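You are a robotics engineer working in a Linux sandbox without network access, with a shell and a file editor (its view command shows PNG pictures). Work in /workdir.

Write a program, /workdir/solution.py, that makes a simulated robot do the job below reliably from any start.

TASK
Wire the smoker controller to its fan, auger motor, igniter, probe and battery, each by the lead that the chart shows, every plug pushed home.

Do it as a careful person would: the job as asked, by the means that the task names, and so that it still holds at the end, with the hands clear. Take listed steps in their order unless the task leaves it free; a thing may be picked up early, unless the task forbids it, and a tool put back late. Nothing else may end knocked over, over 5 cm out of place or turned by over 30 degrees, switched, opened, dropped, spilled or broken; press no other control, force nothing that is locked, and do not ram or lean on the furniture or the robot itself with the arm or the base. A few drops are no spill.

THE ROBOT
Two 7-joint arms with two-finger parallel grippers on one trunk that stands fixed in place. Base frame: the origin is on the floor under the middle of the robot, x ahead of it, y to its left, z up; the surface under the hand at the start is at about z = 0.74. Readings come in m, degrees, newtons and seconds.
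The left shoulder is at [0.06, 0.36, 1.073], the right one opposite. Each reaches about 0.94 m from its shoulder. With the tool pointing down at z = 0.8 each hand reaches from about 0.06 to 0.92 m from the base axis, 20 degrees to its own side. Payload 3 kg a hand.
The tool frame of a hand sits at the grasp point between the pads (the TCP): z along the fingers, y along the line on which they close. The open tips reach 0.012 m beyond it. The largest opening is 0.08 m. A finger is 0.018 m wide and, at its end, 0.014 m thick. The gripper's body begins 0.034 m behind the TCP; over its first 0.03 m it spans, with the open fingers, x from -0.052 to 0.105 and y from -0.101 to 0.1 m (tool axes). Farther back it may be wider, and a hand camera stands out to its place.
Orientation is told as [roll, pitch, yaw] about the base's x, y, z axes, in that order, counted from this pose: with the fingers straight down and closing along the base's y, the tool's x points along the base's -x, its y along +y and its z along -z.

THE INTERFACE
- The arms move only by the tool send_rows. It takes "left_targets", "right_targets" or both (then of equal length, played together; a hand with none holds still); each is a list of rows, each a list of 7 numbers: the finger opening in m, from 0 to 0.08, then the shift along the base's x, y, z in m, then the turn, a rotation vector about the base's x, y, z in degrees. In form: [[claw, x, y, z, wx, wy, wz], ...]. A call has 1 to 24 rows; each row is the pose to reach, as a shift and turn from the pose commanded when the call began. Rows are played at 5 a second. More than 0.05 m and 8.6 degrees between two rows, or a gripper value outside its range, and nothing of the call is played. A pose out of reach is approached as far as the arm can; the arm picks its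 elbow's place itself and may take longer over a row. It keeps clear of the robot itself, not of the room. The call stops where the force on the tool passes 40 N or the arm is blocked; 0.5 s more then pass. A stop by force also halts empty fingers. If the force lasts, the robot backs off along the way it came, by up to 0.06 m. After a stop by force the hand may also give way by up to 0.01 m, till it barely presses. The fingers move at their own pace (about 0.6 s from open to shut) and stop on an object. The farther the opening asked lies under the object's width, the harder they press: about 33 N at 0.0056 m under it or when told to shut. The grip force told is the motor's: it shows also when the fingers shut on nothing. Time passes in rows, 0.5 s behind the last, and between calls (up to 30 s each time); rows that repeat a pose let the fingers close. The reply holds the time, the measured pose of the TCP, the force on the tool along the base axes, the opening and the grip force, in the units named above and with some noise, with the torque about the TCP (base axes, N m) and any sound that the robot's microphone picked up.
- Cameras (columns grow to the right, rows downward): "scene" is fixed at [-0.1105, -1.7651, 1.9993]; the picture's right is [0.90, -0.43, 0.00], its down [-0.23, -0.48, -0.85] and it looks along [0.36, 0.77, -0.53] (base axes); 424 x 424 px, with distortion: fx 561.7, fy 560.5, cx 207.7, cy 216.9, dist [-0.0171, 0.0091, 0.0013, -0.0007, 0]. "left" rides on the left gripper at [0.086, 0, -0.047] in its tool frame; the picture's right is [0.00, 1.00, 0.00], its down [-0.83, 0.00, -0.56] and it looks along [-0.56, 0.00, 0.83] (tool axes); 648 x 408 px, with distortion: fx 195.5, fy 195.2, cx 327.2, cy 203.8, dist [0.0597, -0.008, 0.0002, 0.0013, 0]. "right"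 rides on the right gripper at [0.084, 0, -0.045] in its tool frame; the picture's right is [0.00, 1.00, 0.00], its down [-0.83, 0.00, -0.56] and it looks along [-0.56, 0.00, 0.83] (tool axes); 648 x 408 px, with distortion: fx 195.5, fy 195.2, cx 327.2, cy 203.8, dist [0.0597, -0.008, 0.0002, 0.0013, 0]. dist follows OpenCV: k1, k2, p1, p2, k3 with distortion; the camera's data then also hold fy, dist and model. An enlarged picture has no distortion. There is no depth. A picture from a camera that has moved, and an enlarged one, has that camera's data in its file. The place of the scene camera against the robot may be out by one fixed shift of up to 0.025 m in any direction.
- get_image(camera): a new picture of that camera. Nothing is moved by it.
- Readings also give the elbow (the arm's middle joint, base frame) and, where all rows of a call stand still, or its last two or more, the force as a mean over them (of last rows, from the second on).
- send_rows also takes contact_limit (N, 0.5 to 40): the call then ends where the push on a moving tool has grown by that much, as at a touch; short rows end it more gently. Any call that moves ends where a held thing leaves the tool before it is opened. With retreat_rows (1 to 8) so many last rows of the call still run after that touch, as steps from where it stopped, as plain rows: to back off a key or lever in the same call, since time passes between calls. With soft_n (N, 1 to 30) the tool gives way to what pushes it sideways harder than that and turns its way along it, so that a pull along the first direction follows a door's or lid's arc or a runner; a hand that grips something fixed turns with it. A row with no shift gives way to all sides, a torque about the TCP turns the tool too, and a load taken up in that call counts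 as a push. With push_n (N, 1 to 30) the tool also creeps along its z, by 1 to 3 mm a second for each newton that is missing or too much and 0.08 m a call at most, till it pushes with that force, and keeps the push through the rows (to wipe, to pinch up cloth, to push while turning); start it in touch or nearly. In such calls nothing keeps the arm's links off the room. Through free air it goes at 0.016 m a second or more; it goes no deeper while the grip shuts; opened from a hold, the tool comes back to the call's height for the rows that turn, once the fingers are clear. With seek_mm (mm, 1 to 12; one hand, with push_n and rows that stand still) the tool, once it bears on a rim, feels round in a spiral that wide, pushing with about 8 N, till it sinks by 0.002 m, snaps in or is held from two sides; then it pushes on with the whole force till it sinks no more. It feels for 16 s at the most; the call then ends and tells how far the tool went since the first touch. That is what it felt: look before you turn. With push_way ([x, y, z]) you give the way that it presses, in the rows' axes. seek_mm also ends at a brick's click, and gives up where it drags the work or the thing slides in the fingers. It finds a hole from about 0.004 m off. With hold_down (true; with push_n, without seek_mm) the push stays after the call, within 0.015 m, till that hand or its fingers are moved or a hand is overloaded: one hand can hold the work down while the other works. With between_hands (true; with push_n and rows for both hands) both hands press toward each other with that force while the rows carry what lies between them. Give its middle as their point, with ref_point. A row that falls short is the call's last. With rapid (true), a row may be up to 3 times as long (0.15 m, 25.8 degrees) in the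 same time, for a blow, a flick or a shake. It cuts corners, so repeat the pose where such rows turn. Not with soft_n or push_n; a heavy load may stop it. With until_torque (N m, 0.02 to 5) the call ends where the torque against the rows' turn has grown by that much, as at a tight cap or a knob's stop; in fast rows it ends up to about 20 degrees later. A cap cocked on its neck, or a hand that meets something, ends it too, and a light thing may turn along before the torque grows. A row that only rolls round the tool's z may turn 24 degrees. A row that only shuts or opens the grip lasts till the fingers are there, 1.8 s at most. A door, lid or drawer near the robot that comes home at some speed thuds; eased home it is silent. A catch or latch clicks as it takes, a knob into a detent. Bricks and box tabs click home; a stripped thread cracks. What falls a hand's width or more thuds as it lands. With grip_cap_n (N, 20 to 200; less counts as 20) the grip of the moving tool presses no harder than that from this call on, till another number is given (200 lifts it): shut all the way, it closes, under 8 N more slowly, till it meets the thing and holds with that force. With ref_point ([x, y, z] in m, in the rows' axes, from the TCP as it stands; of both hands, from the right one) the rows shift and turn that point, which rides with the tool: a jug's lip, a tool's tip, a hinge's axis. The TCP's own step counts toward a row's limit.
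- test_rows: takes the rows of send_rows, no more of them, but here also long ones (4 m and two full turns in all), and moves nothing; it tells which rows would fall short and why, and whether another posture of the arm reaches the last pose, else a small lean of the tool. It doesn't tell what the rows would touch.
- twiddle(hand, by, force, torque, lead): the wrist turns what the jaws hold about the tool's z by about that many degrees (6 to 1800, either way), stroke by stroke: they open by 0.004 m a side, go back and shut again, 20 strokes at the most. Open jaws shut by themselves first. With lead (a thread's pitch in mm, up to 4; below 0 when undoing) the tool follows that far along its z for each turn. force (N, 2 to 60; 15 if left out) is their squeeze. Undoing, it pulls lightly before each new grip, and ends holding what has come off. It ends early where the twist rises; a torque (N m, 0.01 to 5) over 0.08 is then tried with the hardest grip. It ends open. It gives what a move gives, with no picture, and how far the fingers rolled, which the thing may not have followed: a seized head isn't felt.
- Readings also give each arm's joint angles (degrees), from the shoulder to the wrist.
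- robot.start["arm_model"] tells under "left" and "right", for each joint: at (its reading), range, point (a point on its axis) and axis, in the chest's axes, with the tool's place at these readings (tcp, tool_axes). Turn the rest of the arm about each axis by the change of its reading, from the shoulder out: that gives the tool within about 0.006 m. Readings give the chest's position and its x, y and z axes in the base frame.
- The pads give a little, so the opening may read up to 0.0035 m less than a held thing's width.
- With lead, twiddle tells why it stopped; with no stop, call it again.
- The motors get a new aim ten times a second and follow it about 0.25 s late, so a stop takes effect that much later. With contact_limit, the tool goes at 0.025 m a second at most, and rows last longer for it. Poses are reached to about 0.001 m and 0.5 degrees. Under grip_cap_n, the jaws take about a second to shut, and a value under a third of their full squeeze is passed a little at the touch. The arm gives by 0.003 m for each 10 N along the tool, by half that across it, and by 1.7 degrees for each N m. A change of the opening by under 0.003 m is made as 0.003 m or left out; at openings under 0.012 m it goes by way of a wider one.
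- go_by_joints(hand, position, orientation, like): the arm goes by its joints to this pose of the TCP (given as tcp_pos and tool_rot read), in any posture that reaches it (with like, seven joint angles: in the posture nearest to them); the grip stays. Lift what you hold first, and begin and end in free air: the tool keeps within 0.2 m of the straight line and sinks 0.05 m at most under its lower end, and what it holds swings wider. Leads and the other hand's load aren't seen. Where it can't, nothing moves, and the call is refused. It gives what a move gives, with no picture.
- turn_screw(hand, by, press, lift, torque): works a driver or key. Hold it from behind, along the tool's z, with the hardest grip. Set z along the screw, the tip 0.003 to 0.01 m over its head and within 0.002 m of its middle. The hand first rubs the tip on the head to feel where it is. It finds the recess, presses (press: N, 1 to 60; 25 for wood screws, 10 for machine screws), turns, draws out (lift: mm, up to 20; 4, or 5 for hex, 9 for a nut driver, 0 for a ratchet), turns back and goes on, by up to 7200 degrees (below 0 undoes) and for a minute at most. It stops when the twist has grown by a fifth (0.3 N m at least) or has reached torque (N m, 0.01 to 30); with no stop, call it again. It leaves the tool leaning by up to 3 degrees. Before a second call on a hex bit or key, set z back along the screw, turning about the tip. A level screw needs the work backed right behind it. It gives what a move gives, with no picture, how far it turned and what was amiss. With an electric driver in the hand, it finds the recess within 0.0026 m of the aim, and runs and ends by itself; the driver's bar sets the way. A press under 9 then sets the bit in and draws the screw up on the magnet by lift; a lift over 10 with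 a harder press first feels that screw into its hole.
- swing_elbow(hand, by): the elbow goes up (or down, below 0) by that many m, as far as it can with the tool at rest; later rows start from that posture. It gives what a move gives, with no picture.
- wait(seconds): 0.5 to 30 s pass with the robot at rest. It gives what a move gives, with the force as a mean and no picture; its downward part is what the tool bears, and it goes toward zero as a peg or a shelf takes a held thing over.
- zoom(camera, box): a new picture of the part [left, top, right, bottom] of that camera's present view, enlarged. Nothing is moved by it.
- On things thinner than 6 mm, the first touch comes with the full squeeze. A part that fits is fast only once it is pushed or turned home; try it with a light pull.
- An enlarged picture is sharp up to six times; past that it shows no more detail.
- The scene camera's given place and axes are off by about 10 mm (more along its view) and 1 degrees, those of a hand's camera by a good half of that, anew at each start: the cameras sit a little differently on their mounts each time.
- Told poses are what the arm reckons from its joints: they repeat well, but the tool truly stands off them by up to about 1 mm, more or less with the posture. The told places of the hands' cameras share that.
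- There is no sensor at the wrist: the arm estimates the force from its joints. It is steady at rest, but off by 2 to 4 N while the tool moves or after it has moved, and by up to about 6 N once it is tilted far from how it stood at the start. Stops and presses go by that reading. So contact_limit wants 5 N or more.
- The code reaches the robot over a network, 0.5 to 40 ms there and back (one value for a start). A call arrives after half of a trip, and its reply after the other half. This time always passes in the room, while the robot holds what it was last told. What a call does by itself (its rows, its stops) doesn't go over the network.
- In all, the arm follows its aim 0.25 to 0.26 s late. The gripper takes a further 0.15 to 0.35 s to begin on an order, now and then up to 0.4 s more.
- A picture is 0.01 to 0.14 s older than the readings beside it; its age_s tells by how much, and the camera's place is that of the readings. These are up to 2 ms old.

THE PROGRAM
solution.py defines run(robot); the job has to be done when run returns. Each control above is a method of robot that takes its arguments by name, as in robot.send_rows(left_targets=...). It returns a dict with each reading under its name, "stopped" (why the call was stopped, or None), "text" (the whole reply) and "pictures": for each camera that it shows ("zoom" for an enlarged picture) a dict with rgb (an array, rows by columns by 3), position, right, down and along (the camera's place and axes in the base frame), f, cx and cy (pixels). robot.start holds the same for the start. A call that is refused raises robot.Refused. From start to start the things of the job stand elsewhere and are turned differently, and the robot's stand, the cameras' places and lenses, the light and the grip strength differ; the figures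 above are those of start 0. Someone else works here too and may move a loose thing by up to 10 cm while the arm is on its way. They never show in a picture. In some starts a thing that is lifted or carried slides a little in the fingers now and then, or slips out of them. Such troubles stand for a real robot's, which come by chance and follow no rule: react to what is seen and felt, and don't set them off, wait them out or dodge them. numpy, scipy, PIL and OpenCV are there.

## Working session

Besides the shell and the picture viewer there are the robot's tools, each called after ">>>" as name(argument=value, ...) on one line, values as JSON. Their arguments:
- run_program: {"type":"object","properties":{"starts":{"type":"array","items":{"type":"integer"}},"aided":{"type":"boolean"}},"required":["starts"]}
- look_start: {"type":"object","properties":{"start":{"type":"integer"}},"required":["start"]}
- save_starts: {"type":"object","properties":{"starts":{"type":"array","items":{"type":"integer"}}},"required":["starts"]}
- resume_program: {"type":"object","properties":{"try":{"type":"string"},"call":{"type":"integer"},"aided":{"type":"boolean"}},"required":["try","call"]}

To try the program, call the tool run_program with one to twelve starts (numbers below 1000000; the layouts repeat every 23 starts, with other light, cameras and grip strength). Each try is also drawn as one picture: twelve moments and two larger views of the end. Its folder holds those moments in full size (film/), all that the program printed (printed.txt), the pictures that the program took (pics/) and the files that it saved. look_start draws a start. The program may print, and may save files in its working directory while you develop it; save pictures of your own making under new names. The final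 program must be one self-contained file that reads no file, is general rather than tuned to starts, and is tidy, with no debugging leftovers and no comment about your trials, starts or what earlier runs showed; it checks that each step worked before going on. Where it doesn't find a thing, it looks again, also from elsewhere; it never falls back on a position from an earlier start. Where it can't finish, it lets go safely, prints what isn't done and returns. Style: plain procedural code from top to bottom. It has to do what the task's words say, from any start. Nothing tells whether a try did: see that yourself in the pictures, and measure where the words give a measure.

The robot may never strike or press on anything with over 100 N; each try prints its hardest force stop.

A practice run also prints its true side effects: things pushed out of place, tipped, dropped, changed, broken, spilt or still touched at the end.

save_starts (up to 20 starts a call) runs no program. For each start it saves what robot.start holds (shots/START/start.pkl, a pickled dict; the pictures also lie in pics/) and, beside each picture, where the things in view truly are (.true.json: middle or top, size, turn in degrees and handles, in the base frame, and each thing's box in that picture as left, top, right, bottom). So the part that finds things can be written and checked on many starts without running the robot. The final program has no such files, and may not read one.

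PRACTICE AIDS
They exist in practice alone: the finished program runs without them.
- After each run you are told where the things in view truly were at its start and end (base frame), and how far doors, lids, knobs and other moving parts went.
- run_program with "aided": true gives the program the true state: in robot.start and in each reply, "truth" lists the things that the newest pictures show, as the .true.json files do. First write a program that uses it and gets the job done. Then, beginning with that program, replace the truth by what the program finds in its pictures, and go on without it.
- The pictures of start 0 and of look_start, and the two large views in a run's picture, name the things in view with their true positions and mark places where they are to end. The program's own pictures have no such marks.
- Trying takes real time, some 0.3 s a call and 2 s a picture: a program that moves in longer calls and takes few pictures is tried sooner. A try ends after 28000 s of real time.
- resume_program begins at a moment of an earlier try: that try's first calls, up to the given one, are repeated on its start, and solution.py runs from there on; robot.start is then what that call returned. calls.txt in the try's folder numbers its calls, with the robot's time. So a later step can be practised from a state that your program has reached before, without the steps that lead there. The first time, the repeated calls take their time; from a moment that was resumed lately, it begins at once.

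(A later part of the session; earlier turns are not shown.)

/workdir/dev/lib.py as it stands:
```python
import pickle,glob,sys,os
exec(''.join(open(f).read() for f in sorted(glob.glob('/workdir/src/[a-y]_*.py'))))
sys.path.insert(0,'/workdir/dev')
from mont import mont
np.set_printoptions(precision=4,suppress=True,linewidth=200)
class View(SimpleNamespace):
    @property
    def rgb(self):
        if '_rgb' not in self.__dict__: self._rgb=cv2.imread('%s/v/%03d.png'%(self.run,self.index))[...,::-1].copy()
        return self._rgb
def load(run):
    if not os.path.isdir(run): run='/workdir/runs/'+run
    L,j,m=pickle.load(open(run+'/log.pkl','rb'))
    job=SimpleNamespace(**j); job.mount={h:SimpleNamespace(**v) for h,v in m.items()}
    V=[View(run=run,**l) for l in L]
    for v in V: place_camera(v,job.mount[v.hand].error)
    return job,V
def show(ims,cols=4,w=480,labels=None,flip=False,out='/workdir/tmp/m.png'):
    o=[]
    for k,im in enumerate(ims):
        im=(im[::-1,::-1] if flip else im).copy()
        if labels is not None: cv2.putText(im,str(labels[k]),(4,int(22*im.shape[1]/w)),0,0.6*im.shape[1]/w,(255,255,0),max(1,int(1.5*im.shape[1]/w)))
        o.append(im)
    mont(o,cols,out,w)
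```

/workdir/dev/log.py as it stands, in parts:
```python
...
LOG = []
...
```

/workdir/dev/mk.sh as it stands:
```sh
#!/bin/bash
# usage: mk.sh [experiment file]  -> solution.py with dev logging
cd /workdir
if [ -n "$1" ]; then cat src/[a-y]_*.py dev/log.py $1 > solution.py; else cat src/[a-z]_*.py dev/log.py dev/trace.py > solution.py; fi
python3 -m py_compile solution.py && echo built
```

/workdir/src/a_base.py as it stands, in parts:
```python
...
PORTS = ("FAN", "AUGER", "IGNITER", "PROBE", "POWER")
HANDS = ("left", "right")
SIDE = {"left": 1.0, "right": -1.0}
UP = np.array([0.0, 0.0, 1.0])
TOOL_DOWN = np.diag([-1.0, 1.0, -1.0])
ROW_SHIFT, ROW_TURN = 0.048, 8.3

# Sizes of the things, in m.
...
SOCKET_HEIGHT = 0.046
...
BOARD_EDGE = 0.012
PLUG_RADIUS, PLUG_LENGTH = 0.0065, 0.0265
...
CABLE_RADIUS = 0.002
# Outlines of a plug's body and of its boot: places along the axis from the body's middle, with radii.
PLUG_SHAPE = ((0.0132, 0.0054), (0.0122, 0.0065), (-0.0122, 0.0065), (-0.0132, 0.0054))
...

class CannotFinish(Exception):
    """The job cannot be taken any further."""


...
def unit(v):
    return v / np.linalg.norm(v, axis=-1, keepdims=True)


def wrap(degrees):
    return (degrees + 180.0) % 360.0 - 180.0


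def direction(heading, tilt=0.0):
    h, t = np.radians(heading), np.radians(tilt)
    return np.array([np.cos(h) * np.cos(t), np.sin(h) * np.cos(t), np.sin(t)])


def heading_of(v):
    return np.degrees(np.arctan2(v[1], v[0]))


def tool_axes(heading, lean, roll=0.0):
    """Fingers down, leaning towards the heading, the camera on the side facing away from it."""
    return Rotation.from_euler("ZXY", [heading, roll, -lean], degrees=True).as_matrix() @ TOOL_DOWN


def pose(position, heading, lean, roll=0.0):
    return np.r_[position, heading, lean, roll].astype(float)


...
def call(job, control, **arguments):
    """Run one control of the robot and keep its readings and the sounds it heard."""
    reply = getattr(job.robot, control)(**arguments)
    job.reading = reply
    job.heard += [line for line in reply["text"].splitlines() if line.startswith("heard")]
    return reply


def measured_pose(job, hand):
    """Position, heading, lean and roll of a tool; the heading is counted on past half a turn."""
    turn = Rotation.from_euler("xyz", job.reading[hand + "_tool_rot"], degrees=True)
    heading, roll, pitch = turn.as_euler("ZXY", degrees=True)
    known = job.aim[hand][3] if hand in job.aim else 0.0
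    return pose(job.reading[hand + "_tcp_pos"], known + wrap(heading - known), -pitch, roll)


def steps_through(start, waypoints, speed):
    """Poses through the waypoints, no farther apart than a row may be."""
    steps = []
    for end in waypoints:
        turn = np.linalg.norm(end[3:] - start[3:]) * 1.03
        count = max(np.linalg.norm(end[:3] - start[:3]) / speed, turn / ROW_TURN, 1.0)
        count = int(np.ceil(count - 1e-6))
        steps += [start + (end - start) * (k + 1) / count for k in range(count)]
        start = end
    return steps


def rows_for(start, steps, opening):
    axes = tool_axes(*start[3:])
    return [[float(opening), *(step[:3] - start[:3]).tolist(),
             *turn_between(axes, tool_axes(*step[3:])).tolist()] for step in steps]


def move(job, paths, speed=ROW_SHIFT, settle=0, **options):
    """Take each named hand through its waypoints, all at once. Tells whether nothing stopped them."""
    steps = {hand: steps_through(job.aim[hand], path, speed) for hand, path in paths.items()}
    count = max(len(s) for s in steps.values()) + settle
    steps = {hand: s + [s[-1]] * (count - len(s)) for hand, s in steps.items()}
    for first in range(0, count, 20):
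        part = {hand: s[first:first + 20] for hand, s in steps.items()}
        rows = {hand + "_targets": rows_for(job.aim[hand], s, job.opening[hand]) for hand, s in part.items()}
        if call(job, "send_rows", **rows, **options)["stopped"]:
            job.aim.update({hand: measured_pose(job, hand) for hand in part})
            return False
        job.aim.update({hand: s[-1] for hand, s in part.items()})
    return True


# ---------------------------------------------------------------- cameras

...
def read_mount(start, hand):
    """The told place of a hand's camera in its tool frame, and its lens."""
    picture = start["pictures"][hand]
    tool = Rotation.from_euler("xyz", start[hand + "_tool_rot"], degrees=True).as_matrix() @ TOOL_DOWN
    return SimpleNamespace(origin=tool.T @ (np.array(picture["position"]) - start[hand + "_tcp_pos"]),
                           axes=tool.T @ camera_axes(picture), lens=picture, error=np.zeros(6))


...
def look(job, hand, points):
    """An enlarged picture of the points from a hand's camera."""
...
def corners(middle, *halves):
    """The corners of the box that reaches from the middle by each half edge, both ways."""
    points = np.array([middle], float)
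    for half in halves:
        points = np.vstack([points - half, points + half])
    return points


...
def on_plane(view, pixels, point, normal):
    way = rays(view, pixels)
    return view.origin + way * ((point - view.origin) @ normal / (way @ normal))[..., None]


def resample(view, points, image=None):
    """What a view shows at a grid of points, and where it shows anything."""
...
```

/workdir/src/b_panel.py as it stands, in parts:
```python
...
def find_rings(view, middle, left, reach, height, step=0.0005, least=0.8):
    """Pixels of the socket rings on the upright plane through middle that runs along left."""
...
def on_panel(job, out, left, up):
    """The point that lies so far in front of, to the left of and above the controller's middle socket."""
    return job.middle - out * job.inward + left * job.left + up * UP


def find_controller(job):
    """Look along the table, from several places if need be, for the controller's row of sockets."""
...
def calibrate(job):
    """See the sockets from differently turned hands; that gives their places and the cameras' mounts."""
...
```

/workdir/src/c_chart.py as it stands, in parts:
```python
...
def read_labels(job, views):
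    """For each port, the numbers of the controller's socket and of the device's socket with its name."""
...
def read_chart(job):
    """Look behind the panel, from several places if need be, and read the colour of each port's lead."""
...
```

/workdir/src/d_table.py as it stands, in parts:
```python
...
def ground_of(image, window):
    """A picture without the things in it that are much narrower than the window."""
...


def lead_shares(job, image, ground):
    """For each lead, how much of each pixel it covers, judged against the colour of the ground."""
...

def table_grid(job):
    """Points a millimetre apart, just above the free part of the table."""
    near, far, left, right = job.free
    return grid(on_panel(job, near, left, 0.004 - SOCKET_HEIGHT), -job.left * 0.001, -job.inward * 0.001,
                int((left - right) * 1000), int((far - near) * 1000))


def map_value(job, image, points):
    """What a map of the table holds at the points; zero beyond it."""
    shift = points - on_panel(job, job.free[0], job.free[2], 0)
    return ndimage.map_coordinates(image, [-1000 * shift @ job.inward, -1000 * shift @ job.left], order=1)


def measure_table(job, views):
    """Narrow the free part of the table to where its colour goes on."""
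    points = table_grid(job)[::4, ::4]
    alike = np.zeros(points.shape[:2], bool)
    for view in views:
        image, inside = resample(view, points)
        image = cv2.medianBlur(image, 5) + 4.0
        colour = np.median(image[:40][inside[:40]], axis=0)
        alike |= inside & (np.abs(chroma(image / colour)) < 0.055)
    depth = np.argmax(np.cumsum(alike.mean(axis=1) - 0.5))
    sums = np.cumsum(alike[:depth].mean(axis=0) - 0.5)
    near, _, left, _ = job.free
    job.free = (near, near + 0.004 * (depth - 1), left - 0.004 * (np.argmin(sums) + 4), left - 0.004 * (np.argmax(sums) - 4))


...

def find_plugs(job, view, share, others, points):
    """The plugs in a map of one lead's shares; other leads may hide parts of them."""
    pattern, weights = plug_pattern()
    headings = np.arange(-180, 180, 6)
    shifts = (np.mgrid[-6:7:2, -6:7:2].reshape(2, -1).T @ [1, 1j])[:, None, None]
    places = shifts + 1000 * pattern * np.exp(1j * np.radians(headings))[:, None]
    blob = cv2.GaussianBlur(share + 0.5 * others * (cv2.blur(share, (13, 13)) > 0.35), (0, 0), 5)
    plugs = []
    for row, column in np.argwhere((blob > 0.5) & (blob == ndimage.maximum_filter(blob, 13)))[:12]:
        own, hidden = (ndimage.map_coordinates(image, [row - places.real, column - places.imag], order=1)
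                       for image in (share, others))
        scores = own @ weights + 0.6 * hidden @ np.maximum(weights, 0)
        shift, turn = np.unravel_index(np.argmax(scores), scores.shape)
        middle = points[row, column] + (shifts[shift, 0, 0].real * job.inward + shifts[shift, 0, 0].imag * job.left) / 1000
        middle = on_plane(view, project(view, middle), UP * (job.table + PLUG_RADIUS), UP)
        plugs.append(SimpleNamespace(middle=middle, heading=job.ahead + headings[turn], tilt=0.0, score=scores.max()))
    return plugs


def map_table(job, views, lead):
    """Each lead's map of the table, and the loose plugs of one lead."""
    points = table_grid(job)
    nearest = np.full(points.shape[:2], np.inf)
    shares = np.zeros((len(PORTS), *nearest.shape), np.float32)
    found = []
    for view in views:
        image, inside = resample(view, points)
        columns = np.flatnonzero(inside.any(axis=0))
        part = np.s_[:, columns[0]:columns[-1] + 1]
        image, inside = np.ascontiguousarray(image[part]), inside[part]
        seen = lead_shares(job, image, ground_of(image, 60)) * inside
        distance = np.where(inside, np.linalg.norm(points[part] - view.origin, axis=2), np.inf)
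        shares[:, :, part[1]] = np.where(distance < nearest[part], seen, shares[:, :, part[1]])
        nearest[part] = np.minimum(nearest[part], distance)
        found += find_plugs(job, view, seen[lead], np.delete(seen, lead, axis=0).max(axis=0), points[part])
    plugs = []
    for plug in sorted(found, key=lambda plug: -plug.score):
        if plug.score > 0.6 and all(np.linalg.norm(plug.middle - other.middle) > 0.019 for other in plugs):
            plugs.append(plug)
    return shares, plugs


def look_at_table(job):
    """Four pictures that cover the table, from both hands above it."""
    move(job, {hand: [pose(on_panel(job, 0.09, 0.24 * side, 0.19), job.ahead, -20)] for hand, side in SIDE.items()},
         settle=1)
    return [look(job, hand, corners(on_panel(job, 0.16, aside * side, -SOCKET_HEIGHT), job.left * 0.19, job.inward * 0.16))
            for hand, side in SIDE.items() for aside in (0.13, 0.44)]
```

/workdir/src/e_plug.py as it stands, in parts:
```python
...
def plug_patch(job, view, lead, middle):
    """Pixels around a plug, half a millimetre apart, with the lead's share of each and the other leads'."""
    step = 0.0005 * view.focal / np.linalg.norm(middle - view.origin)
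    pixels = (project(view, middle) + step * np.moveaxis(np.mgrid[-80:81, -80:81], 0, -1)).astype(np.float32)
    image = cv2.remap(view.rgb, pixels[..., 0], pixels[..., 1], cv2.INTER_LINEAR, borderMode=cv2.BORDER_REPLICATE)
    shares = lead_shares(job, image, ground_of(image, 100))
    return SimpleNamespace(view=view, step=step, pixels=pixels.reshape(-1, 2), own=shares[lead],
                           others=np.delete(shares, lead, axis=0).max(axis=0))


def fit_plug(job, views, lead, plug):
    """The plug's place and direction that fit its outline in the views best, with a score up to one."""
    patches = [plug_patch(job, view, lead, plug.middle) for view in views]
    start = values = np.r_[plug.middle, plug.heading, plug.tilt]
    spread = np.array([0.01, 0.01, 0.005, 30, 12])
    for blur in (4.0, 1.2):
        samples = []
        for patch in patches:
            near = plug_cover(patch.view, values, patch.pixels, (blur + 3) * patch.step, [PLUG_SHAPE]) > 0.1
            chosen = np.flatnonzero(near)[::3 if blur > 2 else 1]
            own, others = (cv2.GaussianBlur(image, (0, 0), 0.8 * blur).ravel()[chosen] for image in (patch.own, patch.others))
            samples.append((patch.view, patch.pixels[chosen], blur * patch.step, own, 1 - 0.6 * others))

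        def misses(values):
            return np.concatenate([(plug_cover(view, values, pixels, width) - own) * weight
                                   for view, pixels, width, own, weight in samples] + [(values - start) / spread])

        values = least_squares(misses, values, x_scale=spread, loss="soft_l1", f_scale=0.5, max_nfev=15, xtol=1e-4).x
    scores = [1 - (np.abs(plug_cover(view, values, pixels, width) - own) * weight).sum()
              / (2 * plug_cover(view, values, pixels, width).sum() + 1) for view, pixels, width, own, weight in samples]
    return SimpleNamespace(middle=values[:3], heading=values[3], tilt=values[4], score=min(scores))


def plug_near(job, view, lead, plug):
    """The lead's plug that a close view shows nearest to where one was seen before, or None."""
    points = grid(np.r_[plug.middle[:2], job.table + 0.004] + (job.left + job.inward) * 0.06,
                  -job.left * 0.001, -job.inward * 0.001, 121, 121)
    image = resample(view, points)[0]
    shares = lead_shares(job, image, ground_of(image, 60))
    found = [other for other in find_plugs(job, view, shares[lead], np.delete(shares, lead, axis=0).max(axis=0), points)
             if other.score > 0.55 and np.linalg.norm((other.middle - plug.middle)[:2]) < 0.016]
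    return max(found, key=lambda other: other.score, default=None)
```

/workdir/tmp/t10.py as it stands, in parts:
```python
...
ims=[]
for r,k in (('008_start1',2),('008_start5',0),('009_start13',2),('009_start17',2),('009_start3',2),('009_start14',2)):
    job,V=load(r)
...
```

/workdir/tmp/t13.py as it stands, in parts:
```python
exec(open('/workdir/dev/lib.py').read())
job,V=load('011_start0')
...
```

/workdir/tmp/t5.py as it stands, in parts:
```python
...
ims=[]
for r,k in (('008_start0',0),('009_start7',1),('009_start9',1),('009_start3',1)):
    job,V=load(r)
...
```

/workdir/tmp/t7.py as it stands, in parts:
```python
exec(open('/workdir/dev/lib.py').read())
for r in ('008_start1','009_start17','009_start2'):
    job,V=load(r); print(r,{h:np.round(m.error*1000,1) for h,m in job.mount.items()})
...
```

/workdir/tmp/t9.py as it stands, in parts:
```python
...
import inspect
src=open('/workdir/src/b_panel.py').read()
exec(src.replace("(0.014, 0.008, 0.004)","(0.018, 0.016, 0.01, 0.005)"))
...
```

```bash
cd /workdir; python3 - <<'E'
s=open('/workdir/src/a_base.py').read()
s=s.replace('''ROW_SHIFT, ROW_TURN = 0.048, 8.3
''','''ROW_TURN = 8.3
FAST, STEADY, SLOW, CREEP = 0.045, 0.025, 0.012, 0.004  # m for each row
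''')
s=s.replace('''# Outlines of a plug's body''','''CABLE_LENGTH = 0.37
# Outlines of a plug's body''')
s=s.replace('''

class CannotFinish''','''
# How a plug is held: the lean of the hand, and the TCP's place behind and above the plug's middle.
LEAN = 22.0
GRIP_BACK, GRIP_UP = 0.007, 0.0085
PLUG_OPENING = 0.022
# Heights of the TCP over the table: with the fingertips on it, while carrying, and clear of everything.
TOUCH, CARRY, HOVER = 0.015, 0.085, 0.18


class CannotFinish''')
s=s.replace('''    h, t = np.radians(heading), np.radians(tilt)
    return np.array([np.cos(h) * np.cos(t), np.sin(h) * np.cos(t), np.sin(t)])''','''    h, t = np.broadcast_arrays(np.radians(heading), np.radians(tilt))
    return np.stack([np.cos(h) * np.cos(t), np.sin(h) * np.cos(t), np.sin(t)], axis=-1)''')
s=s.replace("np.degrees(np.arctan2(v[1], v[0]))","np.degrees(np.arctan2(v[..., 1], v[..., 0]))")
s=s.replace('''    return Rotation.from_euler("ZXY", [heading, roll, -lean], degrees=True).as_matrix() @ TOOL_DOWN''','''    angles = np.stack(np.broadcast_arrays(heading, roll, -lean), axis=-1)
    return Rotation.from_euler("ZXY", angles, degrees=True).as_matrix() @ TOOL_DOWN''')
s=s.replace('''def pose(position, heading, lean, roll=0.0):
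    return np.r_[position, heading, lean, roll].astype(float)
''','''def pose(position, heading, lean=LEAN, roll=0.0):
    """One pose, or an array of them, as position, heading, lean and roll."""
    return np.stack(np.broadcast_arrays(*np.transpose(position), heading, lean, roll), axis=-1).astype(float)


def shifted(start, shift):
    return start + np.r_[shift, 0.0, 0.0, 0.0]
''')
old=s[s.index("def move(job"):s.index("# ---------------------------------------------------------------- cameras")]
s=s.replace(old,'''def play(job, steps, **options):
    """Send one call's worth of poses for each named hand. Tells whether nothing stopped them."""
    rows = {hand + "_targets": rows_for(job.aim[hand], poses, job.opening[hand]) for hand, poses in steps.items()}
    stopped = call(job, "send_rows", **rows, **options)["stopped"]
    job.aim.update({hand: measured_pose(job, hand) if stopped else poses[-1] for hand, poses in steps.items()})
    return not stopped


def move(job, paths, speed=FAST, settle=0):
    """Take each named hand through its waypoints, all at once. Tells whether they arrived."""
    steps = {hand: steps_through(job.aim[hand], path, speed) for hand, path in paths.items()}
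    count = max(len(s) for s in steps.values()) + settle
    steps = {hand: s + [s[-1]] * (count - len(s)) for hand, s in steps.items()}
    for first in range(0, count, 22):
        arrived = play(job, {hand: s[first:first + 22] for hand, s in steps.items()})
        for hand in HANDS:
            now = measured_pose(job, hand)
            gap = np.abs(now - job.aim[hand])
            if (gap[:3].max() > 0.004 or gap[3:].max() > 2.0) and np.linalg.norm(force_on(job, hand)) < 8:
                job.aim[hand] = now
                arrived = arrived and hand not in paths
        if not arrived:
            return False
    return True


def set_fingers(job, hand, opening):
    """Open or shut the fingers where the hand stands, and tell how far apart they end."""
    job.opening[hand] = opening
    play(job, {hand: [job.aim[hand]] * 2})
    return job.reading[hand + "_width"]


''')
s=s.replace('''def steps_through''','''def force_on(job, hand):
    return np.array(job.reading[hand + "_wrist_force"])


def steps_through''')
s=s.replace('''    job.heard += [line for line in reply["text"].splitlines() if line.startswith("heard")]''','''    job.heard += " ".join(line for line in reply["text"].splitlines() if line.startswith("heard"))''')
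open('/workdir/src/a_base.py','w').write(s)

s=open('/workdir/src/b_panel.py').read()
s=s.replace('''    return job.middle - out * job.inward + left * job.left + up * UP
''','''    return job.middle + np.stack(np.broadcast_arrays(out, left, up), axis=-1) @ [-job.inward, job.left, UP]


def panel_place(job, points):
    """How far points lie in front of, to the left of and above the controller's middle socket."""
    shift = points - job.middle
    return -shift @ job.inward, shift @ job.left, shift[..., 2]
''')
open('/workdir/src/b_panel.py','w').write(s)

s=open('/workdir/src/d_table.py').read()
old=s[s.index("def map_value"):s.index("def measure_table")]
s=s.replace(old,'''def map_value(job, image, points):
    """What a map of the table holds at the points; zero beyond it."""
    out, left, _ = panel_place(job, points)
    return ndimage.map_coordinates(image, [1000 * (out - job.free[0]), 1000 * (job.free[2] - left)], order=1)


''')
old=s[s.index("def map_table"):s.index("def look_at_table")]
s=s.replace(old,'''def map_table(job, views):
    """For each lead, a map of where it lies on the table, and its loose plugs."""
    points = table_grid(job)
    nearest = np.full(points.shape[:2], np.inf)
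    scene = SimpleNamespace(shares=np.zeros((len(PORTS), *nearest.shape), np.float32), plugs=[[] for _ in PORTS])
    found = []
    for view in views:
        image, inside = resample(view, points)
        columns = np.flatnonzero(inside.any(axis=0))
        part = np.s_[..., columns[0]:columns[-1] + 1]
        image, inside, seen_points = image[:, part[1]], inside[part], points[:, part[1]]
        shares = lead_shares(job, image, ground_of(image, 60)) * inside
        distance = np.where(inside, np.linalg.norm(seen_points - view.origin, axis=2), np.inf)
        scene.shares[part] = np.where(distance < nearest[part], shares, scene.shares[part])
        nearest[part] = np.minimum(nearest[part], distance)
        found += [plug for lead in range(len(PORTS)) if open_sockets(job, lead)
                  for plug in find_plugs(job, view, shares, lead, seen_points)]
    for plug in sorted(found, key=lambda plug: -plug.score):
        plugs = scene.plugs[plug.lead]
        if (plug.score > 0.6 and len(plugs) < len(open_sockets(job, plug.lead))
                and all(np.linalg.norm(plug.middle - other.middle) > 0.019 for other in plugs)):
            plugs.append(plug)
    return scene


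''')
s=s.replace('''def find_plugs(job, view, share, others, points):
    """The plugs in a map of one lead's shares; other leads may hide parts of them."""
''','''def find_plugs(job, view, shares, lead, points):
    """A lead's plugs in a map made from one view; other leads may hide parts of them."""
    share, others = shares[lead], other_leads(shares, lead)
''')
s=s.replace("plugs.append(SimpleNamespace(middle=middle, heading=job.ahead + headings[turn], tilt=0.0, score=scores.max()))","plugs.append(SimpleNamespace(lead=lead, middle=middle, heading=job.ahead + headings[turn], tilt=0.0,\n                                     score=scores.max()))")
s=s.replace('''def table_grid''','''def other_leads(shares, lead):
    return np.delete(shares, lead, axis=0).max(axis=0)


def open_sockets(job, lead):
    return [socket for socket in job.ports[lead] if socket not in job.home]


def table_grid''')
s=s.replace('''    move(job, {hand: [pose(on_panel(job, 0.09, 0.24 * side, 0.19), job.ahead, -20)] for hand, side in SIDE.items()},
         settle=1)
''','''    for _ in range(3):
        if move(job, {hand: [pose(on_panel(job, 0.09, 0.24 * side, 0.19), job.ahead, -20)]
                      for hand, side in SIDE.items()}, settle=1):
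            break
''')
open('/workdir/src/d_table.py','w').write(s)

s=open('/workdir/src/e_plug.py').read()
s=s.replace("np.delete(shares, lead, axis=0).max(axis=0))\n\n\ndef fit","other_leads(shares, lead))\n\n\ndef fit")
s=s.replace("def fit_plug(job, views, lead, plug):","def fit_plug(job, views, plug):").replace("plug_patch(job, view, lead, plug.middle) for","plug_patch(job, view, plug.lead, plug.middle) for")
s=s.replace("return SimpleNamespace(middle=values[:3]","return SimpleNamespace(lead=plug.lead, middle=values[:3]")
s=s[:s.index("def plug_near")]
open('/workdir/src/e_plug.py','w').write(s)
E
cat > src/f_plan.py <<'E'
# ---------------------------------------------------------------- where a hand can go and grip

def hand_points():
    """Points on the outside of a hand, in its tool frame: body, block, camera and fingertips."""
    body = [(x, y, -0.034) for x in (-0.022, 0.022) for y in np.linspace(-0.102, 0.102, 11)]
    wider = [(x, y, -0.06) for x in (-0.032, 0.032) for y in (-0.102, 0.102)]
    block = [(-0.053, y, -0.046) for y in (-0.016, 0.016)]
    camera = [(x, y, z) for x, z in ((0.088, -0.04), (0.106, -0.06)) for y in (-0.024, 0.0, 0.024)]
    tips = [(x, y, 0.012) for x in (-0.009, 0.009) for y in (-0.034, 0.0, 0.034)]
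    return np.array(body + wider + block + camera + tips)


def clearance(job, poses, plugged):
    """How far a hand down at the table stays off the panel and off the plugs in the given sockets."""
    points = poses[:, None, :3] + hand_points() @ tool_axes(*poses[:, 3:].T).transpose(0, 2, 1)
    out, left, up = panel_place(job, points)
    sockets = panel_place(job, job.sockets)[1]
    wall = np.where(up < -0.028, BOARD_EDGE, 0.0)
    for socket in plugged:
        wall[(np.abs(left - sockets[socket]) < 0.022) & (up < 0.018)] = 0.05
    wall[(left > sockets.max() + 0.13) | (left < sockets.min() - 0.13)] = -1.0
    return (out - wall).min(axis=1)


def within_turn(job, hand, poses):
    """The poses with their headings counted the way round that the arm's wrist can turn."""
    middle = heading_of(poses[..., :3] - job.shoulder[hand]) - 12 * SIDE[hand]
    return pose(poses[..., :3], middle + wrap(poses[..., 3] - middle), poses[..., 4])


def in_reach(job, hand, poses):
    wrist = poses[..., :3] - 0.207 * tool_axes(*poses[..., 3:].T)[..., 2]
    turn = wrap(SIDE[hand] * (poses[..., 3] - heading_of(poses[..., :3] - job.shoulder[hand])) + 12)
    return (np.linalg.norm(wrist - job.shoulder[hand], axis=-1) < 0.795) & (np.abs(turn) < 134)


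def grip_poses(job, middles, headings, back=GRIP_BACK):
    """Poses with the fingertips on the table, so far behind each of the middles."""
    places = np.atleast_2d(middles - np.asarray(back)[..., None] * direction(headings))
    return pose(np.c_[places[:, :2], np.full(len(places), job.table + TOUCH)], headings)


def socket_pose(job, socket, out):
    """The pose that holds a plug in line with a socket, so far short of home."""
    return pose(job.sockets[socket] - job.inward * (PLUG_LENGTH / 2 + GRIP_BACK + out) + UP * GRIP_UP, job.ahead)


def hands_for(job, sockets):
    """The hands that can push a plug into one of the sockets."""
    return [hand for hand in HANDS if any(in_reach(job, hand, socket_pose(job, socket, -0.01)) for socket in sockets)]


def covered(job, image, poses, inner, outer, length=0.008):
    """The share of two strips, one on each side of each pose, that a map shows as covered, added up."""
    along, across = (values.ravel() for values in np.meshgrid(np.linspace(-length, length, 5), np.linspace(inner, outer, 7)))
    ahead, aside = direction(poses[:, 3, None]), direction(poses[:, 3, None] + 90)
    return sum(map_value(job, image, poses[:, None, :3] + along[:, None] * ahead + side * across[:, None] * aside).mean(axis=1)
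               for side in (-1, 1))


def clutter(job, scene, lead, poses, opening):
    """About how many cables would come under the fingers, or between them beside the lead."""
    return 4 * (covered(job, scene.shares.max(axis=0), poses, opening / 2, opening / 2 + 0.015)
                + covered(job, other_leads(scene.shares, lead), poses, 0.0, opening / 2))


def hang_depth(job, lead, points):
    """How far points lie inside the place in front of the panel where a wired lead hangs."""
    out, left, _ = panel_place(job, points)
    first, last = np.sort(panel_place(job, job.sockets[job.ports[lead]])[1])
    depth = 0.055 + 0.38 * np.sqrt(max(CABLE_LENGTH ** 2 - (last - first) ** 2, 0.0))
    beside = np.maximum(first - left, left - last)
    return np.maximum(np.minimum(depth - out, 0.03 - beside), np.minimum(0.13 - out, 0.09 - beside))


def along_lead(job, scene, lead, start):
    """A map of the distances along a lead from its part nearest to the start."""
    points = table_grid(job)[::2, ::2]
    seen = cv2.blur(scene.shares[lead], (3, 3))[::2, ::2] > 0.45
    band = ndimage.binary_dilation(seen, iterations=3)
    gaps = np.where(seen, np.linalg.norm((points - start)[..., :2], axis=2), 9.0)
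    reached = np.uint8(seen & (gaps <= gaps.min() + 0.002))
    distance = np.full(seen.shape, 9.0)
    for step in range(240):
        distance[(reached > 0) & (distance > 1)] = 0.002 * step
        reached = cv2.dilate(reached, cv2.getStructuringElement(cv2.MORPH_CROSS if step % 2 else cv2.MORPH_RECT, (3, 3))) * band
    return SimpleNamespace(points=points[seen], distance=distance[seen],
                           image=np.kron(distance, np.ones((2, 2))))


def tried_before(job, poses):
    """How often a grip close to each pose has failed."""
    return sum(((np.linalg.norm(poses[:, :2] - other[:2], axis=1) < 0.015) & (np.abs(wrap(poses[:, 3] - other[3])) < 40))
               * 1.0 for other in job.failed) + np.zeros(len(poses))


def plug_grips(job, scene, plug):
    """The ways to take a plug by its body, one for each hand that can, with what speaks against each."""
    poses = grip_poses(job, plug.middle, plug.heading)
    cost = clutter(job, scene, plug.lead, poses, PLUG_OPENING + 0.002)[0]
    if clearance(job, poses, job.home)[0] < 0.006 or cost > 2.2:
        return []
    return [SimpleNamespace(hand=hand, lead=plug.lead, plug=plug, pose=within_turn(job, hand, poses[0]),
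                            opening=PLUG_OPENING, by_body=True, beyond=GRIP_BACK, flip=0.0,
                            cost=1.5 * cost + 1.5 * tried_before(job, poses)[0] + 0.3 * (SIDE[hand] * poses[0, 1] < 0))
            for hand in HANDS if in_reach(job, hand, poses)[0]]


def cable_grips(job, scene, plug, near=None):
    """For each hand, the best way to pinch the cable behind a plug; if asked, close to a given grip."""
    trace = along_lead(job, scene, plug.lead, plug.middle)
    usable = (trace.distance > 0.035) & (trace.distance < 0.3)
    usable &= map_value(job, cv2.blur(scene.shares[plug.lead], (3, 3)), trace.points) > 0.6
    for socket in set(job.ports[plug.lead]) & job.home:
        usable &= np.linalg.norm(trace.points - job.sockets[socket], axis=1) > 0.1
    if near is not None:
        usable &= np.linalg.norm((trace.points - near.pose[:3])[:, :2], axis=1) < 0.03
    chosen = np.flatnonzero(usable)[::1 if near else 3]
    if len(chosen) == 0:
        return []
    chosen, headings = (values.ravel() for values in np.meshgrid(chosen, np.arange(-180.0, 180.0, 15.0)))
    poses = grip_poses(job, trace.points[chosen], headings, -0.003)
    openings = (0.02, 0.036)
    own = cv2.blur(scene.shares[plug.lead], (5, 5))
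    costs = np.array([2 * clutter(job, scene, plug.lead, poses, opening) + 20 * (opening - 0.02)
                      + 1.5 * covered(job, own, poses, 0.005, opening / 2) for opening in openings])
    costs += 2.5 * np.abs(trace.distance[chosen] - 0.06) + 1.5 * tried_before(job, poses)
    costs[:, clearance(job, poses, job.home) < 0.007] = np.inf
    grips = []
    for hand in HANDS:
        possible = np.where(in_reach(job, hand, poses), costs + 0.3 * (SIDE[hand] * poses[:, 1] < 0), np.inf)
        wide, best = np.unravel_index(np.argmin(possible), possible.shape)
        if possible[wide, best] < 5:
            front, back = map_value(job, trace.image, trace.points[chosen[best]] + np.outer([0.005, -0.005], direction(headings[best])))
            grips.append(SimpleNamespace(hand=hand, lead=plug.lead, plug=plug, pose=within_turn(job, hand, poses[best]),
                                         opening=openings[wide], by_body=False, flip=180.0 * (back < front),
                                         beyond=trace.distance[chosen[best]], cost=0.8 + possible[wide, best]))
    return grips


def far_end(job, scene, plug):
    """Where the other end of a plug's lead is, as far as that is known."""
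    ends = [job.sockets[socket] - 0.05 * job.inward for socket in job.ports[plug.lead] if socket in job.home]
    ends += [other.middle for other in scene.plugs[plug.lead] if other is not plug]
    return ends[0] if ends else plug.middle - 0.1 * direction(plug.heading)


def lying_costs(job, lead, middles, headings, hands):
    """What speaks against plugs of a lead lying so, if one of the hands is to take them later."""
    poses = grip_poses(job, middles, headings)
    room = clearance(job, poses, job.home | {socket for earlier in job.ports[:lead] for socket in earlier})
    costs = np.clip((0.035 - room) / 0.03, 0, 2)
    costs += np.clip((panel_place(job, middles)[0] - job.free[1] + 0.055) / 0.025, 0, 3) ** 2
    costs += 1.5 * ~np.any([in_reach(job, hand, shifted(poses, -0.025 * SIDE[hand] * job.left)) for hand in hands], axis=0)
    for earlier in range(lead):
        costs += np.clip(hang_depth(job, earlier, middles) / 0.015 + 1, 0, 1) * (0.7 if lead == job.lead else 2.0)
    return costs


def trailing(job, end, points):
    """Where a loose end comes to lie, and how it points, when its lead is drawn to each of the points."""
    gaps = (end.middle - points) * [1, 1, 0]
    drawn = np.linalg.norm(gaps, axis=-1) > CABLE_LENGTH
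    return (np.where(drawn[:, None], points + unit(gaps) * CABLE_LENGTH, end.middle),
            np.where(drawn, heading_of(gaps), end.heading))


def best_place(job, scene, grip):
    """The pose in which to let go of a grip so that its plug lies free for the hand that needs it."""
    near, far, left, right = job.free
    out, aside, headings = (values.ravel() for values in np.meshgrid(
        np.arange(near + 0.08, far - 0.03, 0.015), np.arange(right + 0.06, left - 0.06, 0.025), np.arange(-120.0, 121.0, 30.0)))
    middles = on_panel(job, out, aside, PLUG_RADIUS - SOCKET_HEIGHT)
    poses = grip_poses(job, middles, headings, grip.beyond)
    poses[:, 3] += grip.flip
    sockets = open_sockets(job, grip.lead)
    hands = hands_for(job, sockets)
    end = far_end(job, scene, grip.plug)
    others = cv2.blur(other_leads(scene.shares, grip.lead), (9, 9))
    costs = (lying_costs(job, grip.lead, middles, headings, hands)
             + 4 * covered(job, others, grip_poses(job, middles, headings), 0.0, 0.035, 0.025)
             + 2 * covered(job, others, poses, 0.0, 0.026)
             + 0.4 * (1 - np.cos(np.radians(headings - heading_of(middles - end))))
             + 0.6 * np.linalg.norm(poses[:, :2] - grip.pose[:2], axis=1)
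             + 0.5 * (np.linalg.norm(middles - grip.plug.middle, axis=1) < 0.04))
    for other in scene.plugs[grip.lead]:
        if other is not grip.plug:
            costs += 0.3 * np.minimum(lying_costs(job, grip.lead, *trailing(job, other, middles), hands), 3)
            costs += 2.0 * (np.linalg.norm(middles - other.middle, axis=1) < 0.05)
    if len(sockets) == 1:
        costs += 100 * np.maximum(np.linalg.norm(middles - end, axis=1) - 0.72 * CABLE_LENGTH, 0)
    allowed = in_reach(job, grip.hand, poses) & (clearance(job, poses, job.home) > 0.02)
    allowed &= panel_place(job, poses[:, :3])[0] < far - 0.015
    return within_turn(job, grip.hand, poses[np.argmin(costs + 1000 * ~allowed)])


E
cat > src/g_act.py <<'E'
# ---------------------------------------------------------------- taking and putting down

def at_height(job, start, height):
    return shifted(start, UP * (job.table + height - start[2]))


def parked(job, hand):
    return pose([0.55, 0.55 * SIDE[hand], job.table + 0.3], 0, 0)


def hover_over(job, hand, target):
    """Bring a hand high over a pose, with the other one out of its way."""
    other = HANDS[hand == "left"]
    away = {other: [parked(job, other)]} if SIDE[hand] * (target[1] - job.aim[other][1]) < 0.7 else {}
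    goal = at_height(job, target, HOVER)
    return move(job, {hand: [goal], **away}, settle=1) or move(job, {hand: [goal]}, settle=1)


def rise(job, hand):
    """Let go and lift the hand clear of everything."""
    set_fingers(job, hand, max(job.opening[hand], PLUG_OPENING + 0.002))
    start = job.aim[hand]
    back = -job.inward * np.clip(0.06 - panel_place(job, start[:3])[0], 0, 0.04)
    move(job, {hand: [shifted(start, UP * 0.025 + 0.1 * back), at_height(job, shifted(start, back), HOVER)]}, STEADY)


def close_look(job, scene, grip):
    """Renew the map around a grip from the hand above it. Gives the view and the lead's plugs in it."""
    view = look(job, grip.hand, corners(grip.pose[:3], job.left * 0.065, job.inward * 0.065))
    points = table_grid(job)
    rows, columns = np.nonzero(np.abs(points - grip.pose[:3])[..., :2].max(axis=2) < 0.06)
    part = np.s_[rows.min():rows.max() + 1, columns.min():columns.max() + 1]
    image, inside = resample(view, points[part])
    shares = lead_shares(job, image, ground_of(image, 60))
    scene.shares[(..., *part)] = np.where(inside, shares, scene.shares[(..., *part)])
    return view, find_plugs(job, view, shares, grip.lead, points[part])


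def aim_at_plug(job, scene, grip):
    """From two heights, see exactly how the plug lies. Gives the grip for that, or None."""
    high, plugs = close_look(job, scene, grip)
    plugs = [plug for plug in plugs if plug.score > 0.55 and np.linalg.norm(plug.middle - grip.plug.middle) < 0.016]
    if not plugs:
        return None
    plug = fit_plug(job, [high], max(plugs, key=lambda plug: plug.score))
    for views in ([high], [high, None]):
        if len(views) == 2:
            views[1] = look(job, grip.hand, corners(plug.middle, job.left * 0.035, job.inward * 0.035, UP * 0.02))
            plug = fit_plug(job, views, plug)
        grips = [other for other in plug_grips(job, scene, plug) if other.hand == grip.hand]
        if plug.score < 0.6 or not grips or abs(grips[0].pose[3] - job.aim[grip.hand][3]) > 30:
            return None
        if len(views) == 1 and not move(job, {grip.hand: [at_height(job, grips[0].pose, 0.07)]}, STEADY, settle=1):
            return None
    grips[0].pose[2] += max(plug.middle[2] - job.table - PLUG_RADIUS - 0.003, 0.0)
    grips[0].plug = grip.plug
    return grips[0]


def aim_at_cable(job, scene, grip):
    """From above, see exactly where the cable can be pinched. Gives the grip for that, or None."""
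    close_look(job, scene, grip)
    grips = [other for other in cable_grips(job, scene, grip.plug, grip) if other.hand == grip.hand]
    if grips and hover_over(job, grip.hand, grips[0].pose) \
            and move(job, {grip.hand: [at_height(job, grips[0].pose, 0.07)]}, STEADY):
        return grips[0]
    return None


def holding(job, grip):
    width = job.reading[grip.hand + "_width"]
    return 0.0095 < width < 0.0185 if grip.by_body else 0.0008 < width < 0.0095


def take(job, scene, grip):
    """Carry out a planned grip and lift it. Gives the grip as it was made, or None with the hand clear again."""
    hand, made = grip.hand, None
    job.opening[hand] = grip.opening
    if hover_over(job, hand, grip.pose):
        made = (aim_at_plug if grip.by_body else aim_at_cable)(job, scene, grip)
    if made is not None:
        job.opening[hand] = made.opening
        if (move(job, {hand: [shifted(made.pose, UP * 0.018)]}, SLOW)
                and move(job, {hand: [shifted(made.pose, -UP * 0.001)]}, 0.006)):
            set_fingers(job, hand, 0.0)
            if holding(job, made) and move(job, {hand: [at_height(job, made.pose, CARRY)]}, STEADY) and holding(job, made):
                return made
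    job.failed.append(grip.pose)
    rise(job, hand)
    return None


def carry(job, grip, goal):
    """Take what is held to above a goal, low and well in front of the panel, so that the lead trails there."""
    start, goal = at_height(job, job.aim[grip.hand], CARRY), at_height(job, goal, CARRY)
    alone = len(open_sockets(job, grip.lead)) == 2
    lane = 0.19 if alone and abs((goal - start)[:3] @ job.left) > 0.15 else 0.13
    path = [shifted(end, -job.inward * max(lane - panel_place(job, end[:3])[0], 0.0)) for end in (start, goal)]
    return move(job, {grip.hand: [start, *path, goal]}, 0.035) and holding(job, grip)


def put_down(job, scene, grip):
    """Lay what is held where its plug is easy to take, and let go."""
    goal = best_place(job, scene, grip)
    drawn = shifted(goal, direction(goal[3] + grip.flip) * min(grip.beyond, 0.1))
    if carry(job, grip, drawn) and move(job, {grip.hand: [shifted(goal, UP * 0.02)]}, STEADY):
        move(job, {grip.hand: [shifted(goal, UP * 0.002)]}, 0.006)
    rise(job, grip.hand)


E
cat > src/h_insert.py <<'E'
# ---------------------------------------------------------------- plugging in

def sight_socket(job, grip, socket):
    """With the held plug just under a socket, see both. Gives the pose that brings the plug home, or None."""
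    hand = grip.hand
    if not move(job, {hand: [shifted(socket_pose(job, socket, 0.028), -UP * 0.02)]}, STEADY, settle=2):
        return None
    now = measured_pose(job, hand)
    view = look(job, hand, corners(now[:3], job.left * 0.025, UP * 0.026))
    rings = on_plane(view, find_rings(view, job.sockets[socket], job.left, 0.016, 0.016, 0.00025), job.sockets[socket], job.inward)
    ring = rings[0] if len(rings) == 1 else job.sockets[socket]
    print('   ring', len(rings), np.round((ring - job.sockets[socket]) * 1000, 1), 'lag', np.round((now - job.aim[hand])[:3] * 1000, 1))
    return shifted(socket_pose(job, socket, 0.0), ring - job.sockets[socket])


def push_in(job, hand, home):
    """Push harder and harder while the pin goes in. Tells whether the plug snapped home."""
    move(job, {hand: [shifted(home, -job.inward * 0.028), shifted(home, -job.inward * 0.014)]}, SLOW)
    job.heard = ""
    for past in (0.001, 0.005, 0.008, 0.011):
        free = play(job, {hand: steps_through(job.aim[hand], [shifted(home, job.inward * past)], 0.003)})
        depth = (measured_pose(job, hand) - home)[:3] @ job.inward
        print('   push', past, 'depth %.1f' % (depth * 1000), force_on(job, hand), job.heard, job.reading[hand + '_width'])
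        if "snap" in job.heard:
            return True
        if not free or depth < -0.0055:
            break
    return False


def plug_in(job, scene, grip, socket):
    """Bring the held plug to a socket and push it home; if that fails, lay it down again."""
    hand = grip.hand
    if carry(job, grip, socket_pose(job, socket, 0.05)):
        for _ in range(2):
            home = sight_socket(job, grip, socket)
            if home is None or not holding(job, grip):
                break
            if push_in(job, hand, home):
                job.home.add(socket)
                move(job, {hand: [shifted(job.aim[hand], (measured_pose(job, hand) - job.aim[hand])[:3] @ job.inward * job.inward)]}, CREEP)
                rise(job, hand)
                return
            move(job, {hand: [shifted(home, -job.inward * 0.028)]}, 0.008)
    if holding(job, grip):
        put_down(job, scene, grip)
    else:
        rise(job, hand)


E
cat > src/z_run.py <<'E'
# ---------------------------------------------------------------- the job

def loose_ends(job, scene, lead):
    """A lead's loose plugs; if none shows, the place where the cable goes out of sight stands for one."""
    if scene.plugs[lead]:
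        return scene.plugs[lead]
    plugged = [job.sockets[socket] for socket in job.ports[lead] if socket in job.home]
    trace = along_lead(job, scene, lead, plugged[0] if plugged else job.middle)
    if not (trace.distance < 1).any():
        return []
    end = trace.points[np.argmax(trace.distance * (trace.distance < 1))]
    return [SimpleNamespace(lead=lead, middle=end, heading=0.0, tilt=0.0, score=0.0)]


def grips_for(job, scene, plug):
    return (plug_grips(job, scene, plug) if plug.score else []) + cable_grips(job, scene, plug)


def make_room(job, scene):
    """Move one plug of a later lead out of the place where this lead will hang. Tells whether one was there."""
    plugs = [plug for later in scene.plugs[job.lead + 1:] for plug in later if hang_depth(job, job.lead, plug.middle) > 0]
    grips = [grip for plug in plugs for grip in grips_for(job, scene, plug)]
    if not grips:
        return False
    grip = take(job, scene, min(grips, key=lambda grip: grip.cost))
    if grip is not None:
        put_down(job, scene, grip)
    return True


def advance(job, scene):
    """Plug in one end of the present lead, or else lay an end where that can be done next."""
    sockets = open_sockets(job, job.lead)
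    options = []
    for plug in loose_ends(job, scene, job.lead):
        for grip in grips_for(job, scene, plug):
            options.append((grip.cost + 2.0 - 0.5 * (not grip.by_body and grip.hand in hands_for(job, sockets)), grip, None))
            for socket in sockets:
                if grip.by_body and grip.hand in hands_for(job, [socket]):
                    rest = hands_for(job, [other for other in sockets if other != socket])
                    lane = job.sockets[[socket]] - 0.17 * job.inward
                    tail = sum(lying_costs(job, job.lead, *trailing(job, other, lane), rest)[0]
                               for other in scene.plugs[job.lead] if other is not plug)
                    options.append((grip.cost + 0.4 * min(tail, 3.0), grip, socket))
    if options:
        _, grip, socket = min(options, key=lambda option: option[0])
        grip = take(job, scene, grip)
        if grip is not None and socket is not None:
            plug_in(job, scene, grip, socket)
        elif grip is not None:
            put_down(job, scene, grip)


def wire(job, lead):
    """Connect one port of the controller to its device."""
    job.lead, job.failed = lead, []
    clearings = 0
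    for _ in range(18):
        if not open_sockets(job, lead):
            return
        scene = map_table(job, look_at_table(job))
        if clearings < 6 and make_room(job, scene):
            clearings += 1
        else:
            advance(job, scene)


def run(robot):
    chest = np.array(robot.start["chest position"])
    job = SimpleNamespace(robot=robot, reading=robot.start, heard="", aim={}, opening=dict.fromkeys(HANDS, 0.08),
                          mount={hand: read_mount(robot.start, hand) for hand in HANDS}, home=set(),
                          shoulder={hand: chest + robot.start["arm_model"][hand]["point"][0] for hand in HANDS},
                          free=(BOARD_EDGE, 0.34, 0.7, -0.7))
    job.aim = {hand: measured_pose(job, hand) for hand in HANDS}
    find_controller(job)
    job.ports = read_labels(job, calibrate(job))
    job.colours = read_chart(job)
    measure_table(job, look_at_table(job))
    for lead in range(len(PORTS)):
        wire(job, lead)
    look_at_table(job)
    print("HOME", sorted(job.home), job.reading["t"])
E
cat > dev/trace.py <<'E'
# ======== dev tracing
import io, builtins
np.set_printoptions(precision=3, suppress=True, linewidth=200)
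NAMES = ['orange', 'red', 'purple', 'green', 'white']
_out = open('trace.txt', 'w', buffering=1)
_print = builtins.print
def print(*a):
    _print(*a, file=_out)
    if a and str(a[0]).startswith(('HOME', 'Not')): _print(*a)
def _pp(job, p):
    o, l, u = panel_place(job, p[:3]); return '(%.3f %+.3f h%.0f)' % (o, l, p[3])
NCALL = [0]
class _R:
    def __init__(s, r): s._r = r; s.start = r.start; s.Refused = r.Refused
    def __getattr__(s, n):
        f = getattr(s._r, n)
        def g(**k):
            NCALL[0] += 1
            return f(**k)
        return g
_run = run
def run(robot):
    return _run(_R(robot))
_call = call
def call(job, control, **k):
    r = _call(job, control, **k)
    h = [l for l in r['text'].splitlines() if l.startswith('heard') and 'snap' not in l or 'short' in l]
    if r['stopped'] or h: print('   !! #%d t%.0f' % (NCALL[0], r['t']), (r['stopped'] or '')[:140], [x[:170] for x in h])
    return r
_move = move
def move(job, paths, *a, **k):
    ok = _move(job, paths, *a, **k)
    if not ok: print('   move failed', inspect.stack()[1].function, {h: np.round((job.aim[h] - p[-1]) * [1000, 1000, 1000, 1, 1, 1]) for h, p in paths.items()})
    return ok
import inspect
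_map = map_table
def map_table(job, views):
    scene = _map(job, views)
    print('SURVEY #%d v%d t%.0f lead %s home %s' % (NCALL[0], views[0].index, job.reading['t'], NAMES[job.lead], sorted(job.home)),
          ' '.join(NAMES[p.lead][0] + _pp(job, np.r_[p.middle, p.heading]) for ps in scene.plugs for p in ps))
    return scene
_take = take
def take(job, scene, g):
    print(' take', inspect.stack()[1].function, NAMES[g.lead], g.hand, 'body' if g.by_body else 'cable s=%.2f o=%.3f' % (g.beyond, g.opening), _pp(job, g.pose), 'cost %.2f' % g.cost, 'v%d' % len(LOG))
    m = _take(job, scene, g)
    print('   ->', None if m is None else 'cost %.2f w=%.4f' % (m.cost, job.reading[g.hand + '_width']))
    return m
_fit = fit_plug
def fit_plug(job, views, plug):
    q = _fit(job, views, plug)
    if len(views) > 1 or q.score < 0.75: print('   fit%d dz %.1f tilt %.0f score %.2f' % (len(views), (q.middle[2] - job.table - PLUG_RADIUS) * 1000, q.tilt, q.score))
    return q
_sf = set_fingers
def set_fingers(job, hand, o):
    w = _sf(job, hand, o)
    if o == 0: print('   shut w=%.4f z=%.1f F' % (w, (measured_pose(job, hand)[2] - job.table - TOUCH) * 1000), force_on(job, hand))
    return w
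_bp = best_place
def best_place(job, scene, g):
    p = _bp(job, scene, g); print('   place', _pp(job, p), 'flip', g.flip); return p
_pi = plug_in
def plug_in(job, scene, g, s):
    print('   plug_in socket', s, '#%d v%d' % (NCALL[0], len(LOG))); return _pi(job, scene, g, s)
E
dev/mk.sh
cat > tmp/t14.py <<'E'
exec(open('/workdir/dev/lib.py').read()); exec(open('/workdir/src/z_run.py').read())
import time
cols=np.array([[1.0595,0.578,0.2452],[0.8973,0.289,0.2839],[0.6054,0.3757,0.8968],[0.2973,0.7283,0.4387],[1.173,1.2023,1.2581]])
N='orpgw'
def pp(job,p):
    o,l,u=panel_place(job,p[:3]); return '(%.3f %+.3f h%.0f)'%(o,l,p[3])
def take(job,scene,g):
    print('   take',N[g.lead],g.hand,'body' if g.by_body else 'cable %.2f %.3f'%(g.beyond,g.opening),pp(job,g.pose),'%.2f'%g.cost,end=' '); return g
def put_down(job,scene,g): print('place',pp(job,best_place(job,scene,g)),g.flip)
def plug_in(job,scene,g,s): print('socket',s)
for r in ['008_start0','009_start2','009_start17','009_start13']:
    job,V=load(r); job.colours=list(cols); job.table=job.middle[2]-SOCKET_HEIGHT; job.free=(BOARD_EDGE,0.34,0.7,-0.7)
    job.ports=[[0,5],[1,6],[3,7],[2,8],[4,9]]; job.home=set(); job.failed=[]; job.shoulder={h:np.array([0.06,0.36*s,1.073]) for h,s in SIDE.items()}
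    views=[v for v in V if v.tag=='run'][2:]
    measure_table(job,views); t=time.time(); scene=map_table(job,views); print(r,'%.1f'%(time.time()-t),[ '%.3f'%np.sort(d[d<1])[-1] for d in [along_lead(job,scene,k,scene.plugs[k][0].middle).distance for k in range(5)]])
    for k in range(5):
        job.lead=k; t=time.time()
        if make_room(job,scene): pass
        advance(job,scene)
print(time.time()-t)
E
python3 tmp/t14.py
```

```text
built
008_start0 1.0 ['0.064', '0.164', '0.210', '0.402', '0.168']
   take g left body (0.127 +0.401 h66) 0.13 place (0.133 +0.480 h120) 0.0
   take o right body (0.169 -0.338 h-114) 0.00 socket 0
   take w right cable 0.20 0.020 (0.043 -0.205 h-15) 1.22 place (0.212 -0.216 h90) 180.0
   take r left body (0.219 +0.291 h60) 0.91 socket 1
   take w right cable 0.20 0.020 (0.043 -0.205 h-15) 1.22 place (0.212 -0.216 h90) 180.0
   take p right cable 0.06 0.020 (0.111 -0.381 h-75) 0.81 place (0.181 +0.057 h120) 0.0
   take w right cable 0.20 0.020 (0.043 -0.205 h-15) 1.22 place (0.212 -0.216 h90) 180.0
   take g left body (0.127 +0.401 h66) 0.13 socket 2
   take w right cable 0.20 0.020 (0.043 -0.205 h-15) 1.22 place (0.212 -0.216 h90) 180.0
009_start2 1.0 ['0.394', '0.406', '0.402', '0.430', '0.428']
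   take g left body (0.112 +0.379 h90) 0.47 place (0.212 -0.082 h-90) 0.0
   take o left body (0.130 -0.222 h-126) 0.58 socket 0
   take w left cable 0.04 0.020 (0.102 -0.035 h60) 1.02 place (0.193 -0.056 h-120) 0.0
   take r left body (0.157 +0.203 h114) 1.62 socket 1
   take w left cable 0.04 0.020 (0.102 -0.035 h60) 1.02 place (0.193 -0.056 h-120) 0.0
   take p right body (0.130 -0.322 h-72) 0.00 socket 3
   take w left cable 0.04 0.020 (0.102 -0.035 h60) 1.02 place (0.193 -0.056 h-120) 0.0
   take g left body (0.112 +0.379 h90) 0.47 socket 2
   take w left cable 0.04 0.020 (0.102 -0.035 h60) 1.02 place (0.193 -0.056 h-120) 0.0
009_start17 1.0 ['0.422', '0.436', '0.244', '0.114', '0.440']
   take r left body (0.136 +0.333 h84) 0.01 place (0.182 +0.264 h-90) 0.0
   take o left body (0.203 -0.258 h-102) 0.30 socket 5
   take w left cable 0.05 0.036 (0.094 -0.072 h45) 1.45 place (0.197 +0.055 h90) 0.0
   take r left body (0.136 +0.333 h84) 0.01 socket 1
   take w left body (0.141 -0.033 h90) 0.00 place (0.209 -0.062 h-120) 0.0
   take p right cable 0.08 0.020 (0.103 -0.315 h60) 0.88 place (0.212 +0.031 h90) 0.0
   take w left body (0.141 -0.033 h90) 0.00 place (0.209 -0.062 h-120) 0.0
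   take g left cable 0.19 0.020 (0.039 +0.192 h-0) 1.33 place (0.118 +0.170 h60) 180.0
   take w left body (0.141 -0.033 h90) 0.00 socket 4
009_start13 0.9 ['0.308', '0.410', '0.420', '0.422', '0.404']
   take r left body (0.123 +0.186 h72) 0.00 place (0.194 +0.163 h-120) 0.0
   take o left body (0.231 -0.173 h-102) 0.35 socket 0
   take w right body (0.124 -0.052 h66) 0.00 place (0.197 -0.436 h-90) 0.0
   take r left body (0.123 +0.186 h72) 0.00 socket 1
   take w right body (0.124 -0.052 h66) 0.00 place (0.197 -0.436 h-90) 0.0
   take p right body (0.141 -0.347 h-72) 0.00 socket 3
   take w right body (0.124 -0.052 h66) 0.00 place (0.197 -0.436 h-90) 0.0
   take g left cable 0.19 0.020 (0.043 +0.125 h-15) 1.20 place (0.115 +0.289 h-60) 180.0
   take w right body (0.124 -0.052 h66) 0.00 socket 4
0.14917421340942383
```

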